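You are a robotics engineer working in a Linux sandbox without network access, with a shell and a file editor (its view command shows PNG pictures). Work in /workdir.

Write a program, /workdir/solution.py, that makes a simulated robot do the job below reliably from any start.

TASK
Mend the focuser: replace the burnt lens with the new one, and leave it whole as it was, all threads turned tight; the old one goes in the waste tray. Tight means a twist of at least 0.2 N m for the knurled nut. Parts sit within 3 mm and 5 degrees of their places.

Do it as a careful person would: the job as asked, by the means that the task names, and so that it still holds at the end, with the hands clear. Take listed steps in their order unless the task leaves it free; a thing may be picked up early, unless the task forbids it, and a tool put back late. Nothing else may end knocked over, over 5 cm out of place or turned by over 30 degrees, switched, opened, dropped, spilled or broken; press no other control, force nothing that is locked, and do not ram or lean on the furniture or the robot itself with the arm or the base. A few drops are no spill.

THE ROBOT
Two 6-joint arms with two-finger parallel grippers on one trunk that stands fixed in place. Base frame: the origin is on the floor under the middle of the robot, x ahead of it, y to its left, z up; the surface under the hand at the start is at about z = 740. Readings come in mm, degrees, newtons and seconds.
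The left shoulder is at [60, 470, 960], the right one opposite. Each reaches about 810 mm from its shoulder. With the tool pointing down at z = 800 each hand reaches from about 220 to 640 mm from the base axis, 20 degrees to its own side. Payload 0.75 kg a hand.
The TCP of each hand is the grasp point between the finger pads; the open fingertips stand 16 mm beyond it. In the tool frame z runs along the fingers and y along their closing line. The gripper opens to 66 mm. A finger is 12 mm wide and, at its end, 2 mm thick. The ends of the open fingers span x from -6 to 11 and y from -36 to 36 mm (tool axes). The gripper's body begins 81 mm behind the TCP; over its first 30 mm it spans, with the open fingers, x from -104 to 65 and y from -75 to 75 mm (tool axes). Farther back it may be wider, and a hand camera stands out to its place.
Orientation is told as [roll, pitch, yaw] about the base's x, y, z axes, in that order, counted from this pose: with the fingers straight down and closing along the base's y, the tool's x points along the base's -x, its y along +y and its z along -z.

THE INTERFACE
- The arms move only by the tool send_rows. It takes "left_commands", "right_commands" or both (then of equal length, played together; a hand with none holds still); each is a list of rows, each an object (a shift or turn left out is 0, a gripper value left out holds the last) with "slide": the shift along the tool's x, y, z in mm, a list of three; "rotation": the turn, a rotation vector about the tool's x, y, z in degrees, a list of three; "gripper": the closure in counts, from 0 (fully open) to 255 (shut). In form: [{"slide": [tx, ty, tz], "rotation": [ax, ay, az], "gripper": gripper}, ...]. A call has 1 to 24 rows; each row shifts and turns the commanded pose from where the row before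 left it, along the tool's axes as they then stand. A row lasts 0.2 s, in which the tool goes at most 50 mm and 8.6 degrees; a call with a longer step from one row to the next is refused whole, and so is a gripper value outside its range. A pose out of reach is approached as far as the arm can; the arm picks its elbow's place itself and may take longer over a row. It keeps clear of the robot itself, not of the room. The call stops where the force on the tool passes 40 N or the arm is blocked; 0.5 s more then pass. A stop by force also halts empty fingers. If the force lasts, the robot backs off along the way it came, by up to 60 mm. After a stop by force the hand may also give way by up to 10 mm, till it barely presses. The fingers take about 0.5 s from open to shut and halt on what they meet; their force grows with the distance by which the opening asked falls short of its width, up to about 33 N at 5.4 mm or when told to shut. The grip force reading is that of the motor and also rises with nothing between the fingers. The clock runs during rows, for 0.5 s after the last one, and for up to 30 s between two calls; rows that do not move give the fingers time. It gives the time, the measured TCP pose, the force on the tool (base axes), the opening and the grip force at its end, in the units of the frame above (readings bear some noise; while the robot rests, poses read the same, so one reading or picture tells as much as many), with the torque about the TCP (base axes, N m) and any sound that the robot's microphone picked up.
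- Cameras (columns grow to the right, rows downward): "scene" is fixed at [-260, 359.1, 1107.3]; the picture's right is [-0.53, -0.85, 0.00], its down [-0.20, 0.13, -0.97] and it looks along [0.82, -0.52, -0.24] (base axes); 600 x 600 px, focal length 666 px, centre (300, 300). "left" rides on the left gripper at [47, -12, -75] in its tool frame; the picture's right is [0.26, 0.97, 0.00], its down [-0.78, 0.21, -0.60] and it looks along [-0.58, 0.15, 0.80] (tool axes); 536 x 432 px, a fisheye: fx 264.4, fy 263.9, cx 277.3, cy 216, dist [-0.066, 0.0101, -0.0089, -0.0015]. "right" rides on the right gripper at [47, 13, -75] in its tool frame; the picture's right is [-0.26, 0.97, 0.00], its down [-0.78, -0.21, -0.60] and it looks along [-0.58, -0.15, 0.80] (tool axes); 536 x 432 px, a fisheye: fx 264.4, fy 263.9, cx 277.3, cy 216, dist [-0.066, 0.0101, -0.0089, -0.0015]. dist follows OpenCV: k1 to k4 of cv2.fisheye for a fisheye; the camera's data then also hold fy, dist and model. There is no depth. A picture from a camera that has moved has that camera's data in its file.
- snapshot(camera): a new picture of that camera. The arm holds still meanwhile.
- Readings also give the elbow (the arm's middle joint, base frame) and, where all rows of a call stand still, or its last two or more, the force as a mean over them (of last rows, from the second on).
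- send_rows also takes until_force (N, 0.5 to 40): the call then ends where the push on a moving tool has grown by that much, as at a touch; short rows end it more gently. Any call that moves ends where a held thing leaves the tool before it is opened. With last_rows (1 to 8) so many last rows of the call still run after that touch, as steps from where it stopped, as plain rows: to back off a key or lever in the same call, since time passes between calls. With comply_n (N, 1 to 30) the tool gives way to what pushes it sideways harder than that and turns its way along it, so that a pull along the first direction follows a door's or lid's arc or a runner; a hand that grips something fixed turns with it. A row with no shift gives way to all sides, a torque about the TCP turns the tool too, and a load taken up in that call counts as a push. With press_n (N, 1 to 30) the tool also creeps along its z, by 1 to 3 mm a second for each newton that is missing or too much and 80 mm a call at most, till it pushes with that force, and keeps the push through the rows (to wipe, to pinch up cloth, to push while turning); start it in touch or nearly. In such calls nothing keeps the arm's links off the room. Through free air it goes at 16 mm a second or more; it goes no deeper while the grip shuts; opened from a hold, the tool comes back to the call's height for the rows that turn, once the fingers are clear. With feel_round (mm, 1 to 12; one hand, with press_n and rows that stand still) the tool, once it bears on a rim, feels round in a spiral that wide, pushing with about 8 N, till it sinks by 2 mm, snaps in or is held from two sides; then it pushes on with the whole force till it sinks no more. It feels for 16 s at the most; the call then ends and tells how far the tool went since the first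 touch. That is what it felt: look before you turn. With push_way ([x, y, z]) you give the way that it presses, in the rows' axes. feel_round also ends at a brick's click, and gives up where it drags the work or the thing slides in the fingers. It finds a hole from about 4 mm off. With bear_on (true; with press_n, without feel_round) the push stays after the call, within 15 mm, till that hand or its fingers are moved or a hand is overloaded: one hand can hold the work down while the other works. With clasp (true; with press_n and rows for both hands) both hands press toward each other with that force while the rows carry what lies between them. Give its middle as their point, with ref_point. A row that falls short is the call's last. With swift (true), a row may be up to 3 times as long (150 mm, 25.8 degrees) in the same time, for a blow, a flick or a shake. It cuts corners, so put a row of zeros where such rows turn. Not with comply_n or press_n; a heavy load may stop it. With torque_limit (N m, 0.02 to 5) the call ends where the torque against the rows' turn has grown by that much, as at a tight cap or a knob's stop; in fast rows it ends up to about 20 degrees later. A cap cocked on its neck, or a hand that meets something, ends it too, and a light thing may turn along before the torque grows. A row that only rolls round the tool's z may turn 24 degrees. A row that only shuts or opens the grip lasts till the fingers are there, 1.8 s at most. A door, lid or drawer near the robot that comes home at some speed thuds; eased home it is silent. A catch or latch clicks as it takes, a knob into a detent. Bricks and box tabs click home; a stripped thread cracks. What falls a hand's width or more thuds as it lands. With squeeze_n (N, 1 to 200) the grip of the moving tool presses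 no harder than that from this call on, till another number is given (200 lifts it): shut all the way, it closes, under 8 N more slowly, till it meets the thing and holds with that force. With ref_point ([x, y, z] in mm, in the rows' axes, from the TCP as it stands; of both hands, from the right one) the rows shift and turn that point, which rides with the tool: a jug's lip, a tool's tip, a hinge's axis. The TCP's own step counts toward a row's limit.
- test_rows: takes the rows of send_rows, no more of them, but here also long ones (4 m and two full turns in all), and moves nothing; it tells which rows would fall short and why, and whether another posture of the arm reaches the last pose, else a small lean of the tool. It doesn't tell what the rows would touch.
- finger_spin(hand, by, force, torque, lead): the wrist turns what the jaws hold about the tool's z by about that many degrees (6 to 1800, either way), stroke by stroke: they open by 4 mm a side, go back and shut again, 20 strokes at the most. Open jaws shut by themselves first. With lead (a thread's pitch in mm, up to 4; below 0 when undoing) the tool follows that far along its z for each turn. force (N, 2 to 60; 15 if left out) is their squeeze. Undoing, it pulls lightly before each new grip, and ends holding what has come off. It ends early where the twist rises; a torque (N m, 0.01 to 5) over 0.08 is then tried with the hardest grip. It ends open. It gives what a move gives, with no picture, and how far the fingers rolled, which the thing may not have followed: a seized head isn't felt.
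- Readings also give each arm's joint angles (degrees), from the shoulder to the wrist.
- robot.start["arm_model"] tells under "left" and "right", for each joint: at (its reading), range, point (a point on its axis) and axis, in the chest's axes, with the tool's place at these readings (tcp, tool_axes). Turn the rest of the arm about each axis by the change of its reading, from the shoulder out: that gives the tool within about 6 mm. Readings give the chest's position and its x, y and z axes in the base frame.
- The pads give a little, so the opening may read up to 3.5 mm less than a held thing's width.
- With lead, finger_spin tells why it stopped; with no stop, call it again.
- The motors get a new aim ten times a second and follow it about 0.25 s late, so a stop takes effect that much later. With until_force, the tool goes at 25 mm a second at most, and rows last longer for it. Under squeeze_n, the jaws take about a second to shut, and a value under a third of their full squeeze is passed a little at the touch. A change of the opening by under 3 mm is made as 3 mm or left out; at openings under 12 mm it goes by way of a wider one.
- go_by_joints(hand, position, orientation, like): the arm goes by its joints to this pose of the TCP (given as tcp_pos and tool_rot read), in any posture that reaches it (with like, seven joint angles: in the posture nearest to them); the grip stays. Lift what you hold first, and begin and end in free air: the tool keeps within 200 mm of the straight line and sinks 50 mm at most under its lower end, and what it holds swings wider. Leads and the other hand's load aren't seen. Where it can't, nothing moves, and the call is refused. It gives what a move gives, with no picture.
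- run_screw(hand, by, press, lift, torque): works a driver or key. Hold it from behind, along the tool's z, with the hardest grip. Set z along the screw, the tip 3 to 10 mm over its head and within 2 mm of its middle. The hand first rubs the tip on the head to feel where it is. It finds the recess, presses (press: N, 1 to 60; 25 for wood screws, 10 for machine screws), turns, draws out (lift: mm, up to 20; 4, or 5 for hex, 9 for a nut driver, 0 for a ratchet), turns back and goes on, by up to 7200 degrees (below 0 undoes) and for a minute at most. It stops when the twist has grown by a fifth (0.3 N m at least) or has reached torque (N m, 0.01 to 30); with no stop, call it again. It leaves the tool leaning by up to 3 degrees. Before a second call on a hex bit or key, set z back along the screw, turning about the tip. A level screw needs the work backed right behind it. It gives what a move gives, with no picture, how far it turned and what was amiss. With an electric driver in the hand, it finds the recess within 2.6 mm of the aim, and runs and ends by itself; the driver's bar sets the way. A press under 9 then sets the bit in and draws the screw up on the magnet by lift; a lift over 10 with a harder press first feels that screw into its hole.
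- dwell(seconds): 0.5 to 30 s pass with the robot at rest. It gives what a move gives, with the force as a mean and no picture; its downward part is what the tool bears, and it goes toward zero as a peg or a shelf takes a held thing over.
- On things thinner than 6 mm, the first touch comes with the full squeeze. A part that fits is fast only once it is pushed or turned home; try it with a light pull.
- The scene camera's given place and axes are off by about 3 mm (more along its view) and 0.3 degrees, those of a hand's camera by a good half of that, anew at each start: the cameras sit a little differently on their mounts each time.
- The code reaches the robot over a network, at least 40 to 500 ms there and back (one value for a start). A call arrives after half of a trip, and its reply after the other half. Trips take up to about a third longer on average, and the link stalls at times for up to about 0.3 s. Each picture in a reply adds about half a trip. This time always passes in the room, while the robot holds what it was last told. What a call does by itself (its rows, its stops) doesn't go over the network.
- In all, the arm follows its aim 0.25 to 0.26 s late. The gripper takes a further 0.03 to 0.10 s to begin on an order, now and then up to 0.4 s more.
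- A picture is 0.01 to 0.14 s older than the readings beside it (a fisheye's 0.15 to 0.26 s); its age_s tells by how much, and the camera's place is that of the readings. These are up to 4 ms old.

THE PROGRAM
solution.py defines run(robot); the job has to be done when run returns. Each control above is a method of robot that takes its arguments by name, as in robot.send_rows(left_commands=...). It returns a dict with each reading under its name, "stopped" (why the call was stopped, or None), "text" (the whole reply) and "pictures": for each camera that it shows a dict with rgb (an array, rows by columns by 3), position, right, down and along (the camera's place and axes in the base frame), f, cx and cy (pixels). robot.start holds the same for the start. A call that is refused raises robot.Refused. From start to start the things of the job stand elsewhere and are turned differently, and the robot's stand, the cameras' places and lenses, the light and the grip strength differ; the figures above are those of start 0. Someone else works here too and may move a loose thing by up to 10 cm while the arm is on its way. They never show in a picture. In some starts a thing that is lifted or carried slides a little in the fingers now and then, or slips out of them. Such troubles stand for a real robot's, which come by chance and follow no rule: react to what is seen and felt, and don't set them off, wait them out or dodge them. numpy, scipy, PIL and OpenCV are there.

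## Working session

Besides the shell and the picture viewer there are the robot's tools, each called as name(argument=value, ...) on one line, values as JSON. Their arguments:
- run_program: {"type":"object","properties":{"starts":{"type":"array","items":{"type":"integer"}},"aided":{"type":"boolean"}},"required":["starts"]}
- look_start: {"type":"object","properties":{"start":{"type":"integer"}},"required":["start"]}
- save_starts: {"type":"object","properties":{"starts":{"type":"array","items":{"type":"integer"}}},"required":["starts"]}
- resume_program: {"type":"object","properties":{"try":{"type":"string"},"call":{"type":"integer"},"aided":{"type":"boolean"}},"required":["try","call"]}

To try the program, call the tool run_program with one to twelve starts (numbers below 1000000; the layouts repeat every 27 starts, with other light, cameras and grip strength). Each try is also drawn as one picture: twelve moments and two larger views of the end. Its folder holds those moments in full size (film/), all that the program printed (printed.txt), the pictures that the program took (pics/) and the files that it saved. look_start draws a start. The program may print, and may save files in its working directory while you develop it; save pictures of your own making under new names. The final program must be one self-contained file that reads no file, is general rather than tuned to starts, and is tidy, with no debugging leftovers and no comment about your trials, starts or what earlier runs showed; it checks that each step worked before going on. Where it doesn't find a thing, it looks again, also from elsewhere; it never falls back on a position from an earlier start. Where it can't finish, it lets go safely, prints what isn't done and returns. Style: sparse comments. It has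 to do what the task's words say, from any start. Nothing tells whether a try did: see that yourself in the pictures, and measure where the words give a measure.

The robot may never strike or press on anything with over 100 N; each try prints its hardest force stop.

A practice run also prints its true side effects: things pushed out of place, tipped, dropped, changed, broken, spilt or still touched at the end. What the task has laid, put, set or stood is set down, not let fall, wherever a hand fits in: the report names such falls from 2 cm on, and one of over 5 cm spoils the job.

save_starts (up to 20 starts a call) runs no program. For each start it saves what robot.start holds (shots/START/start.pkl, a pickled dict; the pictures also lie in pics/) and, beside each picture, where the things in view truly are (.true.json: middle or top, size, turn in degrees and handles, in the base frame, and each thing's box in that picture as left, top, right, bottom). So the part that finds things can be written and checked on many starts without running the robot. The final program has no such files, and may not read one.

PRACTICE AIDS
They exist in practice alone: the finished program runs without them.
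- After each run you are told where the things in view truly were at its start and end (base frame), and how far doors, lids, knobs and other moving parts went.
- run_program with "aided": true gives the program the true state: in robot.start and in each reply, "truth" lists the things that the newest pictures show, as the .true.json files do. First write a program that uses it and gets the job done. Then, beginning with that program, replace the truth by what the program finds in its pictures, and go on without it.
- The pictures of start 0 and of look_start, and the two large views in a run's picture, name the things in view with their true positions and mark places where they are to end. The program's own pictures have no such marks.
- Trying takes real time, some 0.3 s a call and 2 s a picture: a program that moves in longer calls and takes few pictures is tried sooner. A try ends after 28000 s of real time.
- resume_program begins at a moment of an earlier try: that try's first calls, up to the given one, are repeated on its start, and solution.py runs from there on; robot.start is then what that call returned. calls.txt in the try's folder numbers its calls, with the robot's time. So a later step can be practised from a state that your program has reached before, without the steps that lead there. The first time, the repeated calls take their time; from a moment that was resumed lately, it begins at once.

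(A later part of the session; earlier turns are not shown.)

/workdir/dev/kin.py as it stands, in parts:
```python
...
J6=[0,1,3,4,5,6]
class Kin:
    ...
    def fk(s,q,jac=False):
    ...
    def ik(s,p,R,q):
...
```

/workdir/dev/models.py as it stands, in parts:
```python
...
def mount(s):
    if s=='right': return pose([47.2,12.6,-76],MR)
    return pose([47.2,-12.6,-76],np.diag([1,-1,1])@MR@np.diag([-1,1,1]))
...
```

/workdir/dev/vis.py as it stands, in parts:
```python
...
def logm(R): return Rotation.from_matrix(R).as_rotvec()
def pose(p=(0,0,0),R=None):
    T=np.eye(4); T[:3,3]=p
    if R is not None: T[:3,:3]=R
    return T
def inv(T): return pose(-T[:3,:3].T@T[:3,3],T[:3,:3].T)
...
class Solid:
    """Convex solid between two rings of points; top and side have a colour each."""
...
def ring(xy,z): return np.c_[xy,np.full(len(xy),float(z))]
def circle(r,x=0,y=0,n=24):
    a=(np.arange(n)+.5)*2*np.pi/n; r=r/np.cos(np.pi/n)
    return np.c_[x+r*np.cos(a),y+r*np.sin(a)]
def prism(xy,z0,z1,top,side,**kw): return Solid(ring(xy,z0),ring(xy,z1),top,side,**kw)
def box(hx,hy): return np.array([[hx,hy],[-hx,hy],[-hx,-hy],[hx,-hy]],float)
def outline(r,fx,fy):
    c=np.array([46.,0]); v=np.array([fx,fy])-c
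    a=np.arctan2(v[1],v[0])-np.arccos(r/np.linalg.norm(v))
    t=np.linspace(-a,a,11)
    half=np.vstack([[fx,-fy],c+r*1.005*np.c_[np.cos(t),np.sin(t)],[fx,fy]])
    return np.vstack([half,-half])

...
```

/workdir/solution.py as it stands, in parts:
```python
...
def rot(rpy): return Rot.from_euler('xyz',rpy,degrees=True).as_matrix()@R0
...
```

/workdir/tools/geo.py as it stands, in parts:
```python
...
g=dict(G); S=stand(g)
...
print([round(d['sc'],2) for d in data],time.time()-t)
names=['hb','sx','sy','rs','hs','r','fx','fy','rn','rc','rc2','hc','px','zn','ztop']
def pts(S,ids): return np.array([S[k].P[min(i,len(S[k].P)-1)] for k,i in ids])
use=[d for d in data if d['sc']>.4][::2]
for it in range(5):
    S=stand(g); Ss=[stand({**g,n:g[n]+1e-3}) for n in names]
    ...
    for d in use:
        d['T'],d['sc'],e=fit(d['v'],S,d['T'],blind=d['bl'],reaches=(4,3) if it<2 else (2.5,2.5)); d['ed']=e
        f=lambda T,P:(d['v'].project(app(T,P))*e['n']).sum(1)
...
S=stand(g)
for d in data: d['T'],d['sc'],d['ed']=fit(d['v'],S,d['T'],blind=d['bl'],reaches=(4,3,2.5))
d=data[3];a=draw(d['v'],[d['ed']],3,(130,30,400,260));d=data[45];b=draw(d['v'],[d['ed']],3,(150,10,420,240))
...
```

View /workdir/tmp/a.png

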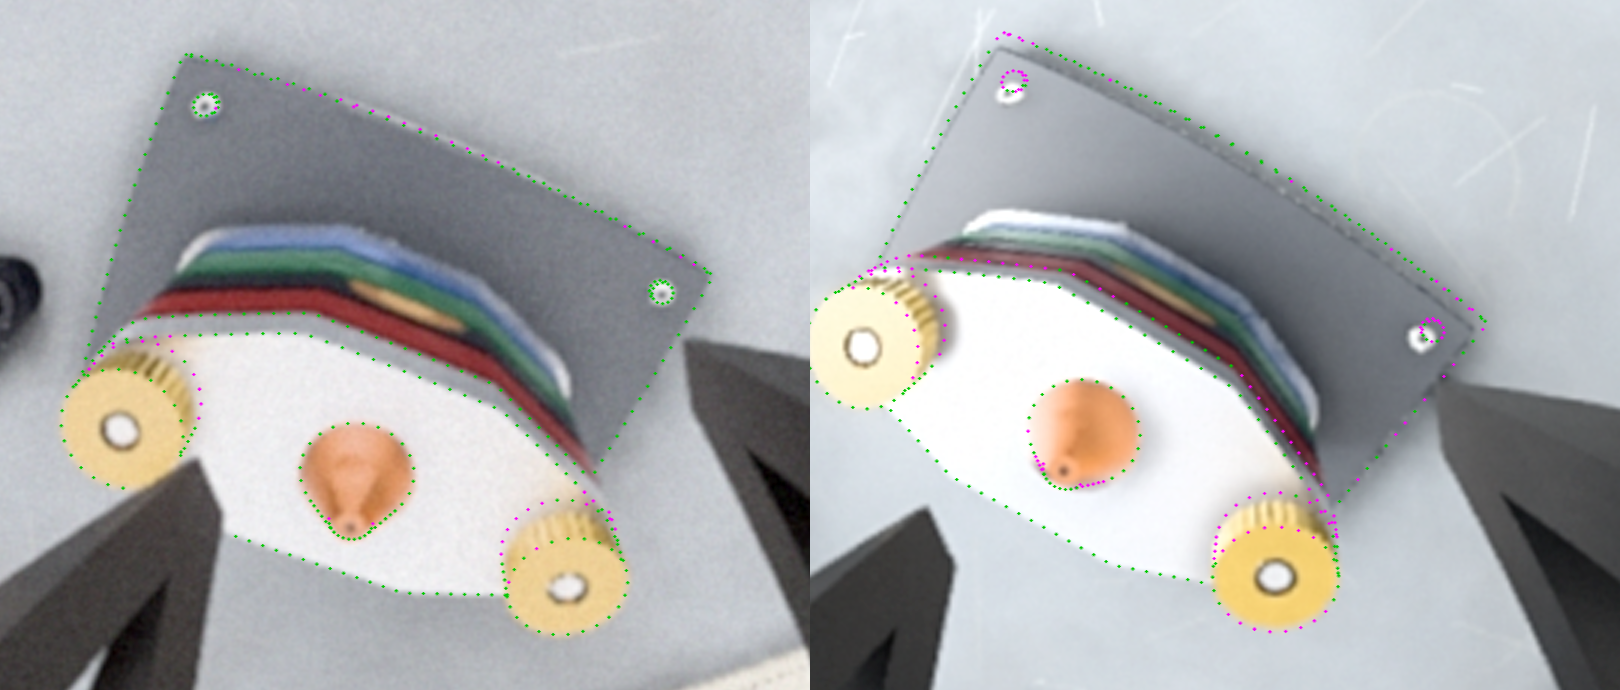

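```bash
cd /workdir; python3 - <<'E'
s=open('dev/models.py').read()
s=s[:s.index('G=dict')]+'''G=dict(hb=12.,sx=72.,sy=47.,rs=3.6,hs=1.5,r=12.8,fx=20.,fy=24.,tp=12.,rn=12.25,rp=3.,rc=11.3,rc2=2.5,hc=119.,px=45.6,zn=114.,ztop=100.,hx=85.,hy=60.,rh=4.,zk=104.,zp=113.5,zw=88.,rk=1.3,zk2=13.5)
COL=dict(base=((100,103,115),(70,73,85)),ped=((200,200,205),(150,150,155)),blue=((70,120,210),(90,115,180)),green=((40,150,90),(40,95,65)),black=((75,75,88),(40,40,48)),red=((200,50,45),(125,40,40)),white=((238,236,238),(165,167,175)),gold=((235,195,105),(190,160,85)),copper=((220,130,80),(220,135,90)),steel=((235,235,235),(200,200,200)))
def disc(r,x,y,z,col,**kw): return prism(circle(r,x,y,12),z-.05,z+.02,col,col,rims=(0,1),upright=False,**kw)
def stand(g):
    o=outline(g['r'],g['fx'],g['fy'])
    S=[prism(box(g['hx'],g['hy']),0,g['hb'],*COL['base'],rims=(1,1),step=5,weight=.15)]
    for x in (-1,1):
        for y in (-1,1):
            S.append(prism(circle(g['rs'],x*g['sx'],y*g['sy'],12),g['hb'],g['hb']+g['hs'],*COL['steel'],rims=(1,1),upright=False,weight=3))
    S.append(prism(o,18,30,*COL['blue'],weight=0.));S.append(prism(o,34,52,*COL['green'],weight=0));S.append(prism(o,56,68,*COL['black'],weight=0));S.append(prism(o,72,72+g['tp'],*COL['red'],weight=0))
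    S.append(prism(o,g['zw'],g['ztop'],*COL['white']))
    for x in (-1,1):
        S.append(prism(circle(g['rn'],x*g['px']),g['zk'],g['zn'],*COL['gold']))
        S.append(disc(g['rh'],x*g['px'],0,g['zn'],(90,75,50)))
        S.append(disc(g['rp'],x*g['px'],0,g['zn']+.05,(235,235,235)))
    S.append(Solid(ring(circle(g['rc']),g['ztop']),ring(circle(g['rc2']),g['hc']),*COL['copper']))
    return S
'''
open('dev/models.py','w').write(s)
s=open('tools/geo.py').read()
s=s.replace("'zn','ztop']","'zn','zw','zk','rh','rp']").replace("for it in range(5)","for it in range(6)").replace("reaches=(4,3) if it<2","reaches=(6,4,3) if it<3")
s=s.replace("reaches=(4,3,2.5))","reaches=(6,4,3,2.5))")
open('tools/geo.py','w').write(s)
E
python3 tools/geo.py | tail -2
cat > tools/err.py <<'E'
import sys;sys.path.insert(0,'dev')
from models import *; from kin import *
import pickle
np.set_printoptions(precision=2,suppress=True,linewidth=200)
F=pickle.load(open('tmp/fits.pkl','rb'))
for st in (4,20):
    log=pickle.load(open(f'runs/005_start{st}/log.pkl','rb')); K=Kin(log[0][1],'right'); prev=None
    for i,f in enumerate([f for f in F if f['st']==st]):
        true=f['W']@inv(f['M']@f['T'])
        d=f['go'][4]; rd=pose(d['right_tcp_pos'],rot(d['right_tool_rot']))
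        rc=f['VT']@inv(mount('right'))
        q=K.ik(rd[:3,3],rd[:3,:3],np.array(d['right_joint angles'])[J6]); qt=K.ik(true[:3,3],true[:3,:3],q)
        if st==4 or i%2==0: print(i,round(f['sc'],2),'dp',true[:3,3]-rd[:3,3],'dr',np.degrees(logm(true[:3,:3]@rd[:3,:3].T)),'dq',qt-q,'mv',(q-prev if prev is not None else q*0).round(1),'cam',(inv(rd)@rc)[:3,3].round(1))
        prev=q
E
python3 tools/err.py
```

```text
{'hb': 13.61, 'sx': 72.21, 'sy': 47.23, 'rs': 3.83, 'hs': 0.77, 'r': 13.08, 'fx': 20.08, 'fy': 24.25, 'rn': 12.36, 'rc': 11.4, 'rc2': 4.03, 'hc': 116.87, 'px': 46.02, 'zn': 113.82, 'zw': 88.02, 'zk': 104.97, 'rh': 2.89, 'rp': 2.89} 0.869 -0.04
{'hb': 13.65, 'sx': 72.2, 'sy': 47.22, 'rs': 3.83, 'hs': 0.74, 'r': 13.07, 'fx': 20.08, 'fy': 24.25, 'rn': 12.35, 'rc': 11.4, 'rc2': 4.01, 'hc': 116.91, 'px': 46.02, 'zn': 113.82, 'zw': 88.02, 'zk': 105.02, 'rh': 2.89, 'rp': 2.89} 0.869 -0.04
0 0.9 dp [ 1.81 -3.36  1.34] dr [-1.64  0.4  -2.67] dq [-0.1   1.1  -2.07 -0.82  2.39  2.53] mv [ 0.  0.  0. -0.  0. -0.] cam [ 0.6  0.7 -0.2]
1 0.89 dp [ 0.28 -4.49 -0.34] dr [-1.12  0.37 -2.66] dq [-0.17  0.3  -0.4  -0.69  1.24  2.67] mv [  0.1  -7.1  24.4  -1.2 -22.3   5.5] cam [1.6 1.  0.4]
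2 0.88 dp [ 2.07 -3.09  1.1 ] dr [-1.29  0.5  -2.7 ] dq [-0.2   0.97 -1.88 -0.55  2.08  2.57] mv [ -0.5   9.9 -24.5   3.5  18.7  -4.1] cam [-0.1  0.4 -0.4]
3 0.91 dp [ 1.71 -3.35 -0.22] dr [-1.37  0.72 -2.75] dq [-0.16  0.79 -1.36 -0.69  1.93  2.84] mv [  3.8  -6.1  15.3   1.7 -15.3  53.3] cam [ 0.7 -0.1  0.1]
4 0.94 dp [ 2.81 -2.65  1.61] dr [-1.6   0.31 -2.8 ] dq [-0.14  1.46 -2.83 -0.73  2.85  2.57] mv [  0.9   9.2 -18.3  -5.4  16.3  -0.1] cam [ 0.4  0.3 -1. ]
5 0.91 dp [ 0.67 -3.8  -0.43] dr [-1.08  0.54 -2.81] dq [-0.17  0.5  -0.76 -0.5   1.53  2.68] mv [  0.8 -12.3  19.    0.7 -13.7   1.7] cam [2.3 0.  0.1]
6 0.95 dp [ 3.36 -3.13 -0.34] dr [-0.74  0.82 -2.99] dq [-0.43  0.85 -1.46 -0.23  1.65  2.67] mv [-1.1  3.7 -3.3  4.6 -2.8 40. ] cam [-0.1  0.2 -0.3]
7 0.88 dp [ 2.77 -3.55  0.48] dr [-1.36  0.44 -2.78] dq [-0.23  1.09 -1.97 -0.69  2.27  2.52] mv [ 0.4  3.3 -9.  -4.8 10.2  6.6] cam [ 0.2 -0.8 -0.7]
8 0.81 dp [ 2.18 -2.34  0.84] dr [-1.01  0.96 -2.73] dq [-0.23  1.06 -2.06 -0.32  2.16  2.72] mv [-5.   0.  -2.3  7.7  0.5 -7.7] cam [ 0.9  0.1 -1.4]
9 0.86 dp [ 2.88 -3.18  1.04] dr [-1.13  0.02 -2.88] dq [-0.17  1.05 -2.02 -0.78  2.08  2.53] mv [  7.8   3.4  -6.4 -11.1   4.5  55.3] cam [-0.  -0.8 -0.5]
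10 0.88 dp [ 2.46 -3.63  0.91] dr [-1.08  0.12 -2.53] dq [-0.26  0.79 -1.5  -0.54  1.83  2.14] mv [ 0.6  0.1  4.9 -0.3 -2.1 -1. ] cam [-0.2 -1.4 -0.8]
11 0.82 dp [ 1.71 -3.37 -0.03] dr [-0.94  0.49 -2.68] dq [-0.21  0.62 -1.07 -0.52  1.43  2.53] mv [-7.7 -6.9  7.8  6.5 -5.4 -6.6] cam [-0.3 -1.  -0.1]
12 0.91 dp [ 2.35 -2.26  0.65] dr [-1.43  0.26 -2.49] dq [-0.1   1.19 -2.19 -0.66  2.28  2.4 ] mv [  5.5   8.6  -8.7  -2.    6.2 -41.5] cam [ 1.5  0.1 -0.3]
13 0.93 dp [ 0.85 -3.78 -0.33] dr [-1.49  0.74 -2.57] dq [-0.26  0.71 -1.06 -0.36  1.78  2.5 ] mv [-2.3 -7.1 12.4  4.8 -2.8 -2.8] cam [ 1.7 -1.6  0.8]
14 0.93 dp [ 2.49 -3.27  0.73] dr [-1.39  0.03 -2.63] dq [-0.13  0.83 -1.48 -0.83  1.87  2.52] mv [ 0.5 -0.2  0.5 -8.6 -3.5  4.5] cam [ 0.3 -0.4 -0.4]
15 0.93 dp [ 1.29 -3.39  0.52] dr [-1.24  0.54 -2.68] dq [-0.14  0.73 -1.36 -0.62  2.03  2.58] mv [ -2.2  -0.3   3.7   1.7  -7.8 -52.3] cam [ 1.   0.1 -0.4]
16 0.9 dp [ 0.15 -3.01  0.13] dr [-1.31  0.86 -2.68] dq [-0.11  0.55 -0.93 -0.5   1.66  2.82] mv [-2.2 -5.6  2.   8.8  5.5 -5.3] cam [2.1 0.6 0.2]
17 0.91 dp [ 1.7  -3.21  0.4 ] dr [-1.67  0.25 -2.9 ] dq [-0.02  0.88 -1.46 -0.97  2.    3.  ] mv [ 1.5  1.2 -1.7 -7.8  2.3  8.4] cam [ 0.5 -0.1 -0. ]
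18 0.9 dp [ 1.41 -4.03 -0.01] dr [-1.01  0.53 -2.46] dq [-0.22  0.55 -0.96 -0.57  1.68  2.27] mv [  2.1   0.4   3.8  -1.9 -11.9 -47.7] cam [ 0.4  0.7 -0.4]
19 0.86 dp [ 0.8 -4.  -0.1] dr [-1.07  0.74 -2.6 ] dq [-0.2   0.5  -0.85 -0.61  1.62  2.57] mv [-4.5 -3.1  4.   4.4 -0.1 -5.4] cam [ 0.7  0.8 -0.3]
20 0.87 dp [ 1.73 -3.09  1.1 ] dr [-1.35  0.47 -2.73] dq [-0.15  0.87 -1.64 -0.64  2.08  2.62] mv [  0.8   6.3 -13.9  -1.7  14.6   5.2] cam [ 0.2  0.6 -0.3]
21 0.81 dp [ 1.49 -3.06  0.23] dr [-1.45  0.64 -2.45] dq [-0.11  0.79 -1.42 -0.71  1.79  2.62] mv [ -2.    2.   -2.6   7.    0.5 -53.4] cam [-0.5  1.   0.1]
22 0.87 dp [ 0.82 -4.57  0.13] dr [-1.18  0.11 -2.57] dq [-0.1   0.29 -0.46 -0.97  1.22  2.63] mv [ 2.8 -9.6 14.3 -9.7 -9.9 11.1] cam [0.4 1.6 0.1]
23 0.77 dp [ 2.82 -2.77  0.58] dr [-0.89  0.51 -2.48] dq [-0.24  0.99 -1.87 -0.47  1.88  2.25] mv [ -0.5  11.1 -19.2   3.8   8.1 -10.2] cam [-0.7 -0.6 -0.6]
24 0.85 dp [ 0.96 -3.61  0.05] dr [-1.31  0.57 -2.77] dq [-0.14  0.67 -1.18 -0.64  1.79  2.76] mv [ 0.7  0.5  6.1  0.9 -3.4 50.2] cam [0.9 1.5 0. ]
25 0.84 dp [ 1.3  -3.6   0.28] dr [-1.33  0.51 -2.64] dq [-0.14  0.69 -1.26 -0.69  1.81  2.65] mv [ 0.  -0.1  0.2  0.1 -0.1  0.2] cam [ 0.7  1.2 -0.1]
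26 0.82 dp [ 1.52 -3.19  0.58] dr [-1.39  0.51 -2.66] dq [-0.1   0.79 -1.5  -0.73  1.99  2.71] mv [ 0.2 -0.1  0.1  0.  -0.   0.2] cam [ 0.3  1.  -0.2]
27 0.87 dp [ 1.16 -3.76  0.29] dr [-1.27  0.52 -2.7 ] dq [-0.17  0.62 -1.14 -0.62  1.74  2.66] mv [ 0.6  0.1 -0.1 -0.  -0.1  0.6] cam [ 0.5  1.  -0.2]
28 0.86 dp [ 1.59 -3.82  0.4 ] dr [-1.31  0.68 -2.59] dq [-0.25  0.76 -1.4  -0.51  2.01  2.46] mv [ 0.  -0.   2.3  0.  -1.2  0.1] cam [ 0.7  0.7 -0.1]
29 0.87 dp [ 1.76 -3.51  0.97] dr [-1.4   0.42 -2.69] dq [-0.14  0.69 -1.39 -0.76  1.91  2.75] mv [-0.7 -0.1  0.2  0.1 -0.  -0.6] cam [ 0.1  0.5 -0.8]
30 0.85 dp [ 1.15 -3.74  0.48] dr [-1.33  0.6  -2.62] dq [-0.19  0.65 -1.2  -0.59  1.87  2.59] mv [ 0.4 -1.3  1.4 -0.  -0.3  0.3] cam [ 0.7  1.1 -0.1]
31 0.83 dp [ 1.   -3.6   0.34] dr [-1.3   0.53 -2.65] dq [-0.16  0.59 -1.08 -0.6   1.73  2.65] mv [-0.  -0.4  0.6 -0.  -0.2 -0. ] cam [ 0.5  1.  -0.1]
32 0.82 dp [ 1.81 -3.46  1.18] dr [-1.28  0.43 -2.61] dq [-0.19  0.63 -1.3  -0.64  1.82  2.58] mv [ 0.  -0.1 -0.8  0.1  1.3 -0. ] cam [ 0.2  0.4 -1. ]
33 0.84 dp [ 1.72 -3.48  0.81] dr [-1.27  0.45 -2.65] dq [-0.19  0.65 -1.27 -0.63  1.77  2.61] mv [-0.2 -0.1 -0.2 -0.1  0.1 -0.1] cam [ 0.3  0.4 -0.8]
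34 0.84 dp [ 1.67 -3.53  0.59] dr [-1.28  0.48 -2.64] dq [-0.19  0.67 -1.26 -0.62  1.77  2.6 ] mv [-0.  -0.  -0.2  0.   0.1 -0. ] cam [ 0.2  0.9 -0.6]
35 0.88 dp [ 1.23 -3.94  0.38] dr [-1.29  0.54 -2.7 ] dq [-0.2   0.6  -1.09 -0.61  1.72  2.64] mv [-0.6 -0.4  0.   0.   0.  -0.6] cam [ 1.   0.8 -0.2]
36 0.88 dp [ 1.2  -3.87  0.32] dr [-1.42  0.53 -2.65] dq [-0.16  0.65 -1.16 -0.71  1.81  2.67] mv [-0.3 -1.1  1.5  0.  -0.2 -0.3] cam [ 0.7  0.7 -0. ]
37 0.88 dp [ 1.92 -3.47  0.95] dr [-1.2   0.47 -2.67] dq [-0.22  0.66 -1.31 -0.6   1.77  2.58] mv [-0.1 -0.1 -0.9 -0.1  0.6 -0.1] cam [ 0.3  0.2 -0.9]
38 0.87 dp [ 1.34 -3.49  0.84] dr [-1.25  0.47 -2.64] dq [-0.15  0.61 -1.19 -0.65  1.75  2.61] mv [ 1.  -0.  -2.1  0.   1.3  0.8] cam [ 0.4  1.3 -0.5]
39 0.84 dp [ 1.06 -3.64  0.23] dr [-1.32  0.56 -2.67] dq [-0.16  0.65 -1.13 -0.61  1.76  2.64] mv [ 0.1  0.   1.2  0.  -0.4  0.1] cam [ 0.6  1.4 -0.2]
40 0.83 dp [ 0.94 -3.89  0.23] dr [-1.34  0.45 -2.67] dq [-0.15  0.53 -0.92 -0.67  1.6   2.68] mv [ 0.4 -0.5  1.8  0.  -0.9  0.4] cam [ 1.   1.2 -0.1]
0 0.84 dp [-2.65  4.48 -1.63] dr [ 0.6  -1.95  2.52] dq [ 1.03 -0.91  1.64 -0.73 -2.53 -1.48] mv [0. 0. 0. 0. 0. 0.] cam [ 1.9 -0.6  0.3]
2 0.88 dp [-0.68  4.45 -0.45] dr [ 0.75 -2.32  2.18] dq [ 0.91 -0.93  1.5  -0.81 -2.81 -1.13] mv [ -8.1  -0.6   0.3   6.   -1.  -13.3] cam [ 0.5  0.7 -0.7]
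4 0.82 dp [-0.56  4.66 -0.72] dr [ 0.62 -1.99  2.25] dq [ 0.82 -0.76  1.31 -0.73 -2.44 -1.37] mv [ -5.5   2.   -2.6   8.4   6.1 -10.3] cam [ 0.5 -0.3 -0.9]
6 0.86 dp [-1.3   5.2  -0.92] dr [ 0.29 -2.37  2.45] dq [ 1.09 -0.88  1.81 -1.49 -2.99 -0.55] mv [ -2.2   0.    6.2  -1.8 -10.3  41.6] cam [ 0.1 -0.6  0.4]
8 0.79 dp [-1.92  5.   -0.46] dr [ 0.18 -2.56  2.52] dq [ 1.25 -1.04  1.86 -1.54 -2.98 -0.61] mv [ -0.3  -8.6  11.5  -2.3 -10.2  -0.6] cam [-0.6 -1.2  0.2]
10 0.78 dp [-1.92  6.02 -2.2 ] dr [ 0.38 -2.36  2.69] dq [ 1.24 -0.86  1.88 -1.28 -3.14 -0.92] mv [ 1.2  0.2  0.4  0.4 -0.1 -0.6] cam [-0.  -1.8  1. ]
12 0.77 dp [-0.4   4.91 -0.97] dr [ 0.55 -2.42  2.19] dq [ 0.94 -0.79  1.51 -0.95 -2.95 -1.03] mv [ -0.2  12.7 -12.5   5.2   4.6 -49.7] cam [ 1.1 -0.1  0.4]
14 0.74 dp [-0.59  4.44 -1.24] dr [ 0.43 -2.44  2.5 ] dq [ 1.09 -0.8   1.51 -1.31 -2.89 -0.83] mv [ 0.4 -0.1 -0.7 -8.3  4.3  6.4] cam [ 0.2 -0.2  0.1]
16 0.88 dp [-1.98  4.78  0.12] dr [ 0.39 -2.53  2.36] dq [ 1.25 -0.9   1.42 -1.19 -2.71 -0.76] mv [ 0.2 -8.2  4.1  7.4 -1.9 -3.9] cam [ 1.5 -0.1 -0.1]
18 0.87 dp [-1.19  5.57 -0.31] dr [ 0.4  -2.04  2.87] dq [ 1.11 -0.64  1.22 -1.23 -2.5  -0.92] mv [  2.4   3.7  -1.8  -9.2  -4.7 -43.4] cam [-0.4  0.8 -0.3]
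20 0.89 dp [-0.54  4.09 -1.03] dr [ 0.31 -2.02  2.2 ] dq [ 0.97 -0.6   1.11 -0.9  -2.3  -0.94] mv [-5.   2.6 -6.6  7.6  8.3 -4.8] cam [-0.   0.9  0.3]
22 0.88 dp [-1.28  4.87  0.4 ] dr [ 0.13 -2.08  2.79] dq [ 1.34 -0.71  1.02 -1.5  -2.01 -0.61] mv [  8.8  -2.6   0.4 -14.1   7.2  22.5] cam [-0.2  0.4 -0.8]
24 0.89 dp [-1.31  4.09 -0.62] dr [ 0.34 -2.21  2.24] dq [ 0.96 -0.8   1.48 -0.95 -2.68 -0.9 ] mv [ 1.7  2.8  0.4  2.5 -3.1 50.3] cam [0.7 0.6 0.6]
26 0.89 dp [-1.76  4.34 -0.42] dr [ 0.31 -2.35  2.35] dq [ 1.08 -0.89  1.58 -1.11 -2.77 -0.82] mv [ 0.2  0.1  0.1  0.  -0.1  0.2] cam [1.1 0.9 0. ]
28 0.88 dp [-0.94  3.33 -0.72] dr [ 0.37 -2.45  2.42] dq [ 0.93 -0.88  1.63 -1.15 -2.93 -0.97] mv [-0.1 -0.1  1.3  0.  -0.7 -0.1] cam [ 0.2 -0.   0.3]
30 0.85 dp [-1.55  3.5  -0.46] dr [ 0.32 -2.39  2.36] dq [ 1.02 -0.95  1.66 -1.16 -2.84 -0.81] mv [-0.1  0.   0.8  0.   0.1 -0.2] cam [ 1.1  0.1 -0.1]
32 0.89 dp [-0.94  4.06  0.66] dr [ 0.29 -2.44  2.38] dq [ 1.07 -0.96  1.4  -1.22 -2.59 -0.76] mv [-0.  -0.4 -0.3 -0.   1.3  0.1] cam [ 0.2  0.9 -1.1]
34 0.86 dp [-0.98  3.87  0.31] dr [ 0.33 -2.58  2.38] dq [ 1.07 -1.03  1.58 -1.26 -2.85 -0.75] mv [-0.  -0.  -0.1  0.   0.  -0.1] cam [ 0.5  0.6 -0.7]
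36 0.86 dp [-1.06  3.54  0.35] dr [ 0.21 -2.37  2.37] dq [ 1.   -0.98  1.47 -1.14 -2.58 -0.89] mv [-0.8 -0.6 -0.   0.1  0.2 -0.8] cam [ 0.6  0.4 -0.5]
38 0.88 dp [-1.67  4.47  0.14] dr [ 0.28 -2.53  2.35] dq [ 1.2  -1.02  1.58 -1.26 -2.78 -0.63] mv [ 1.6 -0.1 -0.2  0.1  0.4  1.7] cam [ 0.8  1.  -0.3]
40 0.87 dp [-1.19  3.96 -0.18] dr [ 0.19 -2.36  2.38] dq [ 1.12 -0.87  1.4  -1.24 -2.56 -0.73] mv [-0.1 -1.1  1.8  0.  -0.8 -0.1] cam [0.7 0.5 0.1]
```

```bash
cd /workdir; cat > tools/err.py <<'E'
import sys;sys.path.insert(0,'dev')
from models import *; from kin import *
import pickle
np.set_printoptions(precision=2,suppress=True,linewidth=200)
F=pickle.load(open('tmp/fits.pkl','rb'))
for st in (4,20):
    log=pickle.load(open(f'runs/005_start{st}/log.pkl','rb')); K=Kin(log[0][1],'right'); prev=None
    D=[];X=[];Q=[];DQ=[];MV=[]
    for i,f in enumerate([f for f in F if f['st']==st]):
        true=f['W']@inv(f['M']@f['T'])
        d=f['go'][4]
        rd=f['VT']@inv(mount('right'))
        q=K.ik(rd[:3,3],rd[:3,:3],np.array(d['right_joint angles'])[J6]); qt=K.ik(true[:3,3],true[:3,:3],q)
        D.append(np.r_[true[:3,3]-rd[:3,3],np.degrees(logm(true[:3,:3]@rd[:3,:3].T))]); X.append(rd); Q.append(q); DQ.append(qt-q)
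    D=np.array(D);Q=np.array(Q);DQ=np.array(DQ)
    print('big',D[:24].mean(0),D[:24].std(0),'small',D[24:].mean(0),D[24:].std(0))
    print(np.c_[D,np.r_[Q[:1]*0,np.diff(Q,axis=0)]][24:])
    # regress on position, and yaw
    A=np.array([np.r_[1,(x[:3,3]-X[0][:3,3])/100,x[0,0],x[1,0]] for x in X]); c=np.linalg.lstsq(A,D,rcond=None)[0]
    print(c.T,'res',(D-A@c).std(0))
E
python3 tools/err.py
```

```text
big [ 2.74 -3.26  0.14 -1.24  0.43 -2.75] [0.54 0.3  0.42 0.16 0.19 0.08] small [ 2.42 -3.62  0.16 -1.3   0.49 -2.69] [0.18 0.13 0.13 0.04 0.05 0.03]
[[ 2.72 -3.59  0.08 -1.3   0.46 -2.71  0.85  0.1   6.84  0.69 -3.63 50.67]
 [ 2.64 -3.63  0.13 -1.26  0.46 -2.71  0.04 -0.02  0.06  0.01 -0.01  0.11]
 [ 2.57 -3.47  0.41 -1.36  0.46 -2.74  0.15  0.01 -0.02  0.03 -0.01  0.13]
 [ 2.34 -3.8   0.12 -1.27  0.44 -2.73  0.58  0.03  0.03  0.   -0.18  0.63]
 [ 2.55 -3.6   0.26 -1.32  0.65 -2.64  0.01 -0.04  2.34 -0.01 -1.27  0.01]
 [ 2.26 -3.69  0.11 -1.41  0.47 -2.75 -0.66 -0.07 -0.06  0.02  0.1  -0.56]
 [ 2.41 -3.68  0.32 -1.31  0.5  -2.65  0.43 -1.27  1.54  0.02 -0.27  0.35]
 [ 2.15 -3.64  0.18 -1.27  0.46 -2.71  0.01 -0.41  0.59 -0.02 -0.19 -0.02]
 [ 2.2  -3.49  0.2  -1.26  0.49 -2.65 -0.02 -0.13 -0.99  0.    1.35  0.  ]
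 [ 2.22 -3.48  0.03 -1.31  0.47 -2.68 -0.2  -0.07 -0.12  0.01  0.06 -0.1 ]
 [ 2.55 -3.83  0.01 -1.3   0.54 -2.67  0.03 -0.05 -0.08  0.    0.    0.04]
 [ 2.39 -3.44  0.12 -1.25  0.53 -2.73 -0.63 -0.45  0.21 -0.01  0.02 -0.64]
 [ 2.18 -3.65  0.29 -1.35  0.47 -2.67 -0.25 -0.93  1.28  0.02 -0.07 -0.23]
 [ 2.25 -3.36  0.01 -1.29  0.48 -2.67 -0.16 -0.11 -0.97  0.01  0.57 -0.15]
 [ 2.62 -3.79  0.36 -1.25  0.44 -2.67  1.07 -0.03 -1.96  0.    1.22  0.93]
 [ 2.55 -3.77  0.   -1.29  0.53 -2.69  0.08  0.01  1.25 -0.   -0.48  0.1 ]
 [ 2.5  -3.65  0.06 -1.29  0.45 -2.7   0.42 -0.52  1.88  0.02 -0.92  0.42]]
[[ 2.69 -0.46  1.66  0.4   0.21  0.17]
 [-3.17  0.6  -0.22  0.57 -0.42  0.3 ]
 [ 0.29 -0.02  0.06  0.51  0.01 -0.17]
 [-1.16 -0.12  0.02  0.02  0.18  0.04]
 [ 0.36  0.09 -0.1  -0.03 -0.15 -0.05]
 [-2.73 -0.13 -0.03 -0.12  0.11 -0.  ]] res [0.19 0.16 0.31 0.11 0.14 0.06]
big [-0.63  4.21 -0.68  0.36 -2.29  2.39] [0.4  0.63 0.59 0.2  0.18 0.18] small [-0.62  3.39 -0.25  0.25 -2.4   2.39] [0.15 0.12 0.15 0.04 0.05 0.03]
[[-0.67  3.51  0.01  0.27 -2.33  2.38  1.84  2.78  0.61  2.39 -3.07 50.63]
 [-0.78  3.38 -0.07  0.29 -2.43  2.4   0.35  0.1   0.07  0.03 -0.21  0.39]
 [-0.67  3.46 -0.38  0.29 -2.37  2.36  0.23 -0.02  0.08  0.    0.02  0.23]
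 [-0.93  3.5  -0.42  0.2  -2.39  2.33  0.53  0.03  1.05  0.   -0.48  0.51]
 [-0.8   3.34 -0.42  0.32 -2.39  2.4  -0.18 -0.01  1.33  0.01 -0.84 -0.19]
 [-0.54  3.11 -0.23  0.3  -2.44  2.39 -0.75  0.01 -0.7   0.02  0.15 -0.78]
 [-0.48  3.5  -0.48  0.26 -2.39  2.41 -0.09 -0.1   1.14 -0.01 -0.01 -0.07]
 [-0.51  3.41 -0.32  0.29 -2.44  2.38 -0.26 -0.03  0.12  0.04  0.01 -0.31]
 [-0.64  3.25 -0.48  0.23 -2.42  2.4  -0.   -0.44 -0.44  0.03  1.43  0.04]
 [-0.66  3.48 -0.25  0.21 -2.45  2.35 -0.02 -0.06 -0.16 -0.01  0.   -0.01]
 [-0.44  3.37 -0.36  0.25 -2.47  2.4  -0.   -0.11 -0.03  0.03 -0.01 -0.03]
 [-0.72  3.27 -0.05  0.23 -2.42  2.38 -0.86  0.02 -0.23  0.1   0.42 -0.89]
 [-0.44  3.23 -0.16  0.18 -2.38  2.4  -0.69 -0.64 -0.01  0.07  0.26 -0.73]
 [-0.37  3.32 -0.12  0.22 -2.28  2.46 -0.03 -0.04 -0.63  0.01  0.47 -0.02]
 [-0.8   3.53 -0.17  0.26 -2.43  2.38  1.72 -0.11  0.   -0.03  0.29  1.84]
 [-0.61  3.52 -0.26  0.23 -2.41  2.37 -0.19 -0.86  0.94 -0.01 -0.01 -0.23]
 [-0.49  3.45 -0.11  0.17 -2.37  2.41 -0.02 -0.95  1.71  0.02 -0.68 -0.01]]
[[-0.82  0.33 -0.81 -0.03  0.16  0.21]
 [ 4.66 -0.71  1.55  0.48  0.3   0.03]
 [-0.86  0.1  -1.49 -0.43  0.3  -0.12]
 [ 0.31 -0.16  0.48 -0.   -0.15  0.16]
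 [-2.14 -0.35  0.58 -0.07  0.03 -0.19]
 [ 2.45 -0.12  0.13 -0.21  0.13 -0.15]] res [0.29 0.4  0.35 0.09 0.13 0.13]
```

```bash
cd /workdir; cat > solution.py <<'E'
import sys;sys.path.insert(0,'/workdir/dev')
from kin import *
import pickle
np.set_printoptions(precision=2,suppress=True,linewidth=200)
def run(robot):
    K=Kin(robot.start,'right'); log=[]
    def meas(d): return K.ik(np.array(d['right_tcp_pos']),rot(d['right_tool_rot']),np.array(d['right_joint angles'])[J6])
    p=np.array([440,-300,900.]);R=rot([0,0,0])
    d=robot.go_by_joints(hand='right',position=list(p),orientation=[0,0,0],like=robot.start['right_joint angles'])
    print(d['text'])
    qc=K.ik(p,R,meas(d)); print(qc-meas(d))
    d=robot.dwell(seconds=2); print(qc-meas(d))
    def step(dq,extra=0):
        nonlocal qc
        p0,R0=K.fk(qc); qc=qc+dq; p1,R1=K.fk(qc)
        d=robot.send_rows(right_commands=[dict(slide=list(R0.T@(p1-p0)),rotation=list(np.degrees(logm(R0.T@R1))))]+[{}]*extra)
        log.append((qc.copy(),meas(d),d['right_wrist_force'],d['right_wrist_torque'])); return d
    s=np.array([.08,.25,.15,.1,.1,.1])
    for sg,n in ((1,16),(-1,22),(1,22)):
        for i in range(n): step(s*sg)
    for i in range(4): step(s*0)
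    for sg,n in ((-1,16),(1,16)):
        for i in range(n): step(s*sg,3)
    for sg in (1,-1,1,-1):
        step(s*sg*14); step(s*0); step(s*0,5)
    pickle.dump(log,open('log.pkl','wb'))
E
```

```text
(no output)
```

run_program(starts=[4,7])

```text
start 4: the program ran to its end; ended at 113 s after 110 calls; force stops 0; side effects: none; picture: runs/006_start4/film.png
truly, at the start (base frame, mm): service stand middle [468.0, -157.0, 797.0], turned -120.0 degrees; collimator middle [468.0, -157.0, 766.0], turned -120.0 degrees; spacer block middle [468.0, -157.0, 785.0], turned -120.0 degrees; lens middle [438.0, -326.0, 748.0], turned -88.0 degrees; cover glass middle [468.0, -157.0, 820.0], turned -120.0 degrees; nozzle plate middle [468.0, -157.0, 843.0], turned -120.0 degrees; knurled nut middle [491.0, -117.0, 847.0], turned -120.0 degrees; knurled nut middle [445.0, -197.0, 847.0], turned -120.0 degrees; burnt lens middle [468.0, -157.0, 804.0], turned -120.0 degrees; waste tray top [510.0, 180.0, 744.0], turned -90.0 degrees; cylinder barrel middle [245.0, 240.0, 765.0], turned -81.0 degrees; waste tray middle [510.0, 180.0, 755.0], turned -90.0 degrees
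truly, at the end (base frame, mm): service stand middle [468.0, -157.0, 797.0], turned -120.0 degrees; collimator middle [468.0, -157.0, 766.0], turned -120.0 degrees; spacer block middle [468.0, -157.0, 785.0], turned -120.0 degrees; lens middle [438.0, -326.0, 748.0], turned -88.0 degrees; cover glass middle [468.0, -157.0, 820.0], turned -120.0 degrees; nozzle plate middle [468.0, -157.0, 843.0], turned -120.0 degrees; knurled nut middle [491.0, -117.0, 847.0], turned -120.0 degrees; knurled nut middle [445.0, -197.0, 847.0], turned -120.0 degrees; burnt lens middle [468.0, -157.0, 804.0], turned -120.0 degrees; waste tray top [510.0, 180.0, 744.0], turned -90.0 degrees; cylinder barrel middle [245.0, 240.0, 765.0], turned -81.0 degrees; waste tray middle [510.0, 180.0, 755.0], turned -90.0 degrees; leaflet middle [766.0, -104.0, 873.0], turned -73.0 degrees
clock: 1.3
left_tcp_pos: [351.0, 50.6, 1002.2]
left_tool_rot: [0.8, 0.3, -0.1]
left_wrist_force: [1.2, -1.6, 1.8]
left_wrist_torque: [0.02, 0.04, 0.0]
left_width: 66.0
left_gripper_force: 0.0
left_joint angles: [55.3, 33.2, 0.0, 52.3, -0.1, 95.3, 55.2]
left_elbow: [181.9, 294.0, 1179.0]
right_tcp_pos: [439.3, -298.8, 900.7]
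right_tool_rot: [0.0, 0.0, 0.0]
right_wrist_force: [0.9, 0.7, 2.8]
right_wrist_torque: [-0.06, 0.13, -0.01]
right_width: 66.0
right_gripper_force: 0.1
right_joint angles: [24.3, 17.1, 0.0, 98.3, 0.0, 64.7, 24.2]
right_elbow: [192.1, -410.0, 1229.1]
chest position: [0.0, 0.0, 960.2]
chest axes: [[1.0, 0.0, 0.0], [0.0, 1.0, 0.0], [0.0, 0.0, 1.0]]
[-0.19  0.08  0.02 -0.   -0.1  -0.19]
[-0.15 -0.11 -0.09  0.01 -0.03 -0.16]

start 7: the program ran to its end; ended at 111 s after 110 calls; force stops 0; side effects: none; picture: runs/006_start7/film.png
truly, at the start (base frame, mm): service stand middle [484.0, -212.0, 797.0], turned -39.0 degrees; collimator middle [484.0, -212.0, 766.0], turned -39.0 degrees; spacer block middle [484.0, -212.0, 785.0], turned -39.0 degrees; lens middle [623.0, -283.0, 748.0], turned -72.0 degrees; cover glass middle [484.0, -212.0, 820.0], turned -39.0 degrees; nozzle plate middle [484.0, -212.0, 843.0], turned -39.0 degrees; knurled nut middle [448.0, -183.0, 847.0], turned -39.0 degrees; knurled nut middle [520.0, -241.0, 847.0], turned -39.0 degrees; burnt lens middle [484.0, -212.0, 804.0], turned -39.0 degrees; waste tray top [510.0, 180.0, 744.0], turned -90.0 degrees; waste tray middle [510.0, 180.0, 755.0], turned -90.0 degrees; cylinder barrel middle [245.0, 240.0, 765.0], turned -81.0 degrees
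truly, at the end (base frame, mm): service stand middle [484.0, -212.0, 797.0], turned -39.0 degrees; collimator middle [484.0, -212.0, 766.0], turned -39.0 degrees; spacer block middle [484.0, -212.0, 785.0], turned -39.0 degrees; lens middle [623.0, -283.0, 748.0], turned -72.0 degrees; cover glass middle [484.0, -212.0, 820.0], turned -39.0 degrees; nozzle plate middle [484.0, -212.0, 843.0], turned -39.0 degrees; knurled nut middle [448.0, -183.0, 847.0], turned -39.0 degrees; knurled nut middle [520.0, -241.0, 847.0], turned -39.0 degrees; burnt lens middle [484.0, -212.0, 804.0], turned -39.0 degrees; waste tray top [510.0, 180.0, 744.0], turned -90.0 degrees; waste tray middle [510.0, 180.0, 755.0], turned -90.0 degrees; cylinder barrel middle [245.0, 240.0, 765.0], turned -81.0 degrees
clock: 1.4
left_tcp_pos: [354.4, 6.2, 1001.5]
left_tool_rot: [0.8, 0.5, -0.1]
left_wrist_force: [-4.1, 5.0, -2.6]
left_wrist_torque: [-0.09, -0.03, -0.02]
left_width: 66.0
left_gripper_force: 0.2
left_joint angles: [57.6, 49.4, 0.0, 22.9, 0.0, 108.6, 57.5]
left_elbow: [202.9, 245.1, 1110.0]
right_tcp_pos: [439.4, -299.3, 899.5]
right_tool_rot: [-0.2, 0.3, 0.0]
right_wrist_force: [0.7, 0.1, 2.5]
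right_wrist_torque: [-0.05, 0.19, -0.06]
right_width: 66.0
right_gripper_force: 0.0
right_joint angles: [24.3, 17.4, 0.0, 98.1, -0.1, 64.9, 24.3]
right_elbow: [192.8, -410.1, 1228.9]
chest position: [0.0, -0.0, 960.0]
chest axes: [[1.0, 0.0, 0.0], [0.0, 1.0, 0.0], [0.0, 0.0, 1.0]]
[-0.15 -0.21  0.21  0.07 -0.36 -0.18]
[-0.17 -0.32  0.09  0.12 -0.26 -0.22]
```

```bash
cd /workdir; cat > tools/plot.py <<'E'
import cv2,numpy as np
def plot(series,W=900,H=170,title=''):
    img=np.full((H,W,3),255,np.uint8); lo=min(np.min(s) for s in series); hi=max(np.max(s) for s in series)+1e-9
    for s,c in zip(series,[(0,0,255),(255,0,0),(0,150,0),(0,0,0)]):
        P=np.c_[np.arange(len(s))*(W-10)/len(s)+5,H-5-(np.array(s)-lo)/(hi-lo)*(H-10)].astype(np.int32)
        cv2.polylines(img,[P],False,c,1,cv2.LINE_AA)
        for p in P: cv2.circle(img,tuple(map(int,p)),1,c,-1)
    cv2.putText(img,f'{title} [{lo:.2f},{hi:.2f}]',(5,12),0,.45,(0,0,0)); cv2.rectangle(img,(0,0),(W-1,H-1),(150,150,150))
    return img
E
python3 - <<'E'
import sys;sys.path.insert(0,'tools')
from plot import *; import pickle
cols=[]
for st in (4,7):
    L=pickle.load(open(f'runs/006_start{st}/log.pkl','rb')); C=np.array([l[0] for l in L]);M=np.array([l[1] for l in L])
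    cols.append(np.vstack([plot([C[:,j],M[:,j]],title=f'j{j}') for j in range(6)]))
cv2.imwrite('tmp/a.png',np.hstack(cols))
E
```

```text
(no output)
```

View /workdir/tmp/a.png

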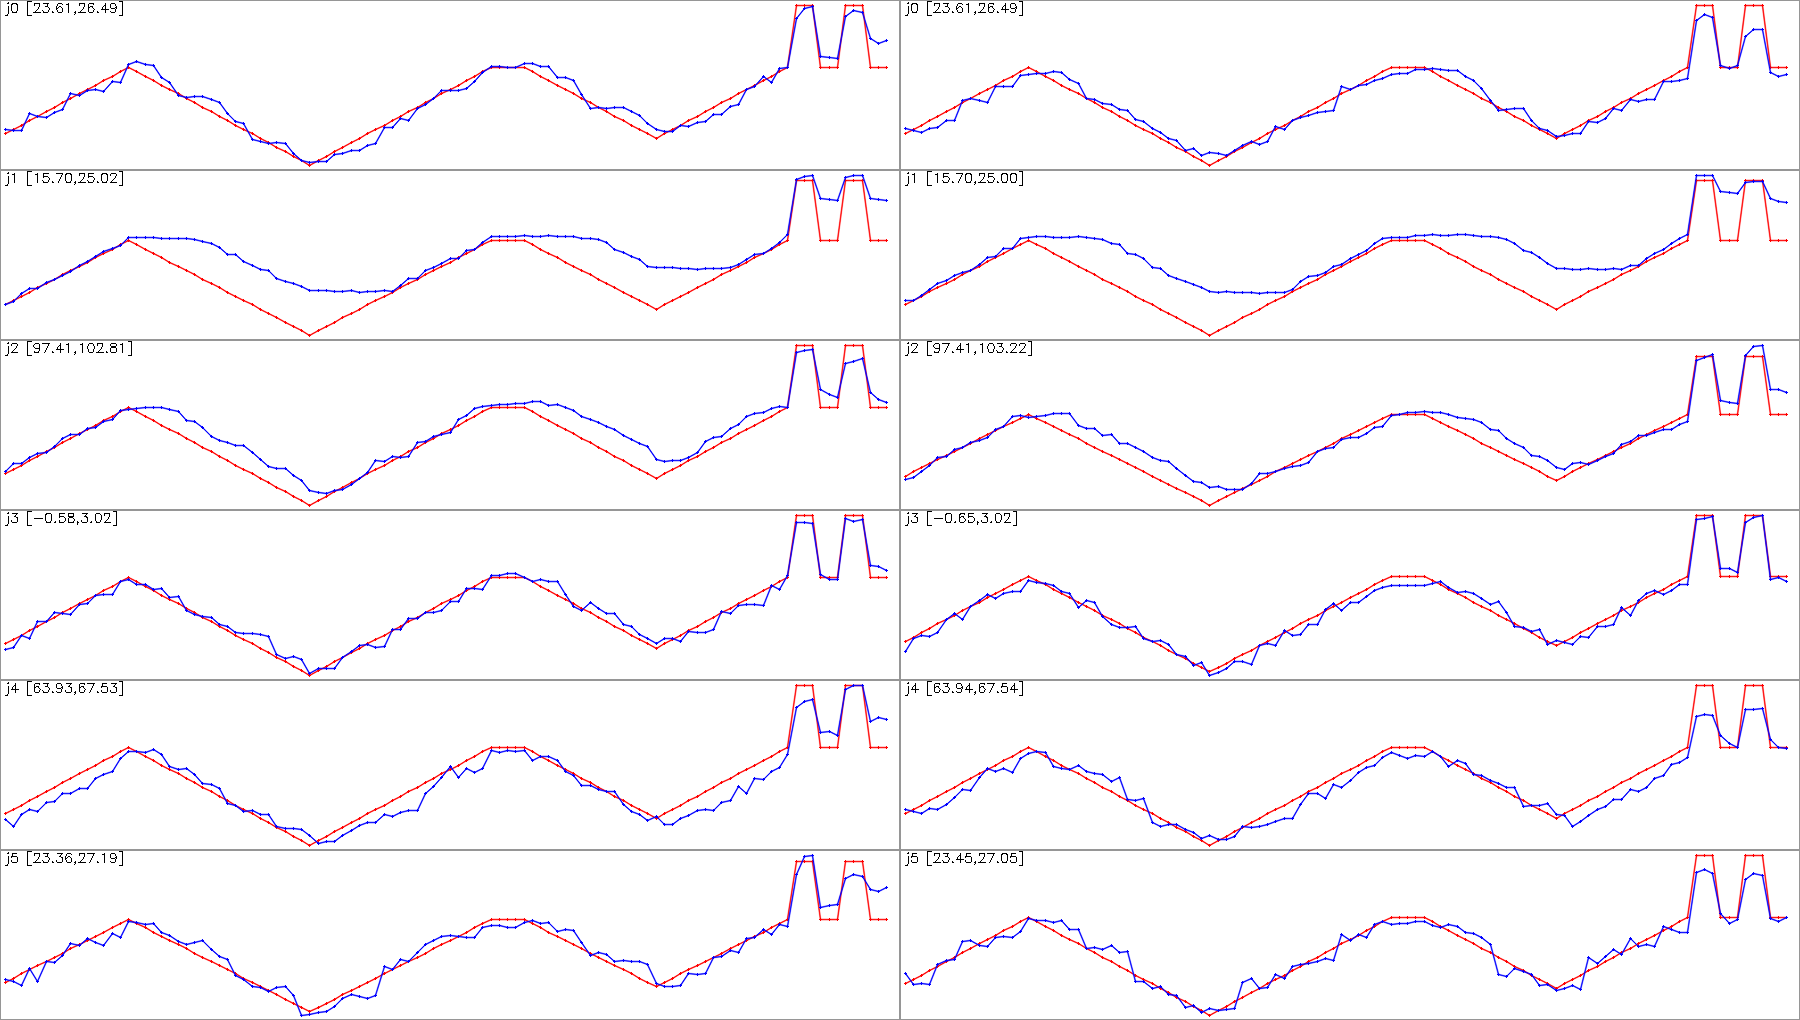

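```bash
cd /workdir; python3 - <<'E'
import sys;sys.path.insert(0,'dev');sys.path.insert(0,'tools')
from kin import *; import pickle
from plot import *
np.set_printoptions(precision=3,suppress=True,linewidth=200)
cols=[]
for st in (4,7):
    K=Kin(pickle.load(open(f'shots/{st}/start.pkl','rb')),'right')
    L=pickle.load(open(f'runs/006_start{st}/log.pkl','rb')); C=np.array([l[0] for l in L]);M=np.array([l[1] for l in L])
    tau=np.array([(K.fk(l[1],True)[2]*180/np.pi).T@np.r_[np.array(l[2])/1000,l[3]] for l in L])
    ims=[]
    for j in range(6):
        c=np.polyfit(C[:,j]-M[:,j],tau[:,j],1); print(st,j,'Nm/deg',c,'res',(tau[:,j]-np.polyval(c,C[:,j]-M[:,j])).std().round(3),'range',np.percentile(tau[:,j],[10,90]))
        ims.append(plot([tau[:,j],np.polyval(c,C[:,j]-M[:,j])],H=120,title=f'j{j}'))
    cols.append(np.vstack(ims))
cv2.imwrite('tmp/a.png',np.hstack(cols))
E
```

```text
4 0 Nm/deg [-0.52 -0.03] res 0.223 range [-0.361  0.289]
4 1 Nm/deg [-0.886 -0.938] res 0.352 range [-1.026  1.302]
4 2 Nm/deg [-1.685 -0.727] res 0.661 range [-1.297  0.989]
4 3 Nm/deg [-0.313 -0.006] res 0.11 range [-0.156  0.141]
4 4 Nm/deg [-0.571 -0.099] res 0.315 range [-0.53   0.207]
4 5 Nm/deg [-0.052 -0.001] res 0.027 range [-0.038  0.037]
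7 0 Nm/deg [-0.162 -0.019] res 0.209 range [-0.281  0.27 ]
7 1 Nm/deg [-0.896 -0.976] res 0.322 range [-1.024  1.325]
7 2 Nm/deg [-1.775 -0.596] res 0.601 range [-1.089  0.964]
7 3 Nm/deg [-0.269 -0.003] res 0.109 range [-0.161  0.132]
7 4 Nm/deg [-0.696 -0.053] res 0.29 range [-0.566  0.217]
7 5 Nm/deg [-0.036 -0.001] res 0.025 range [-0.031  0.032]
```

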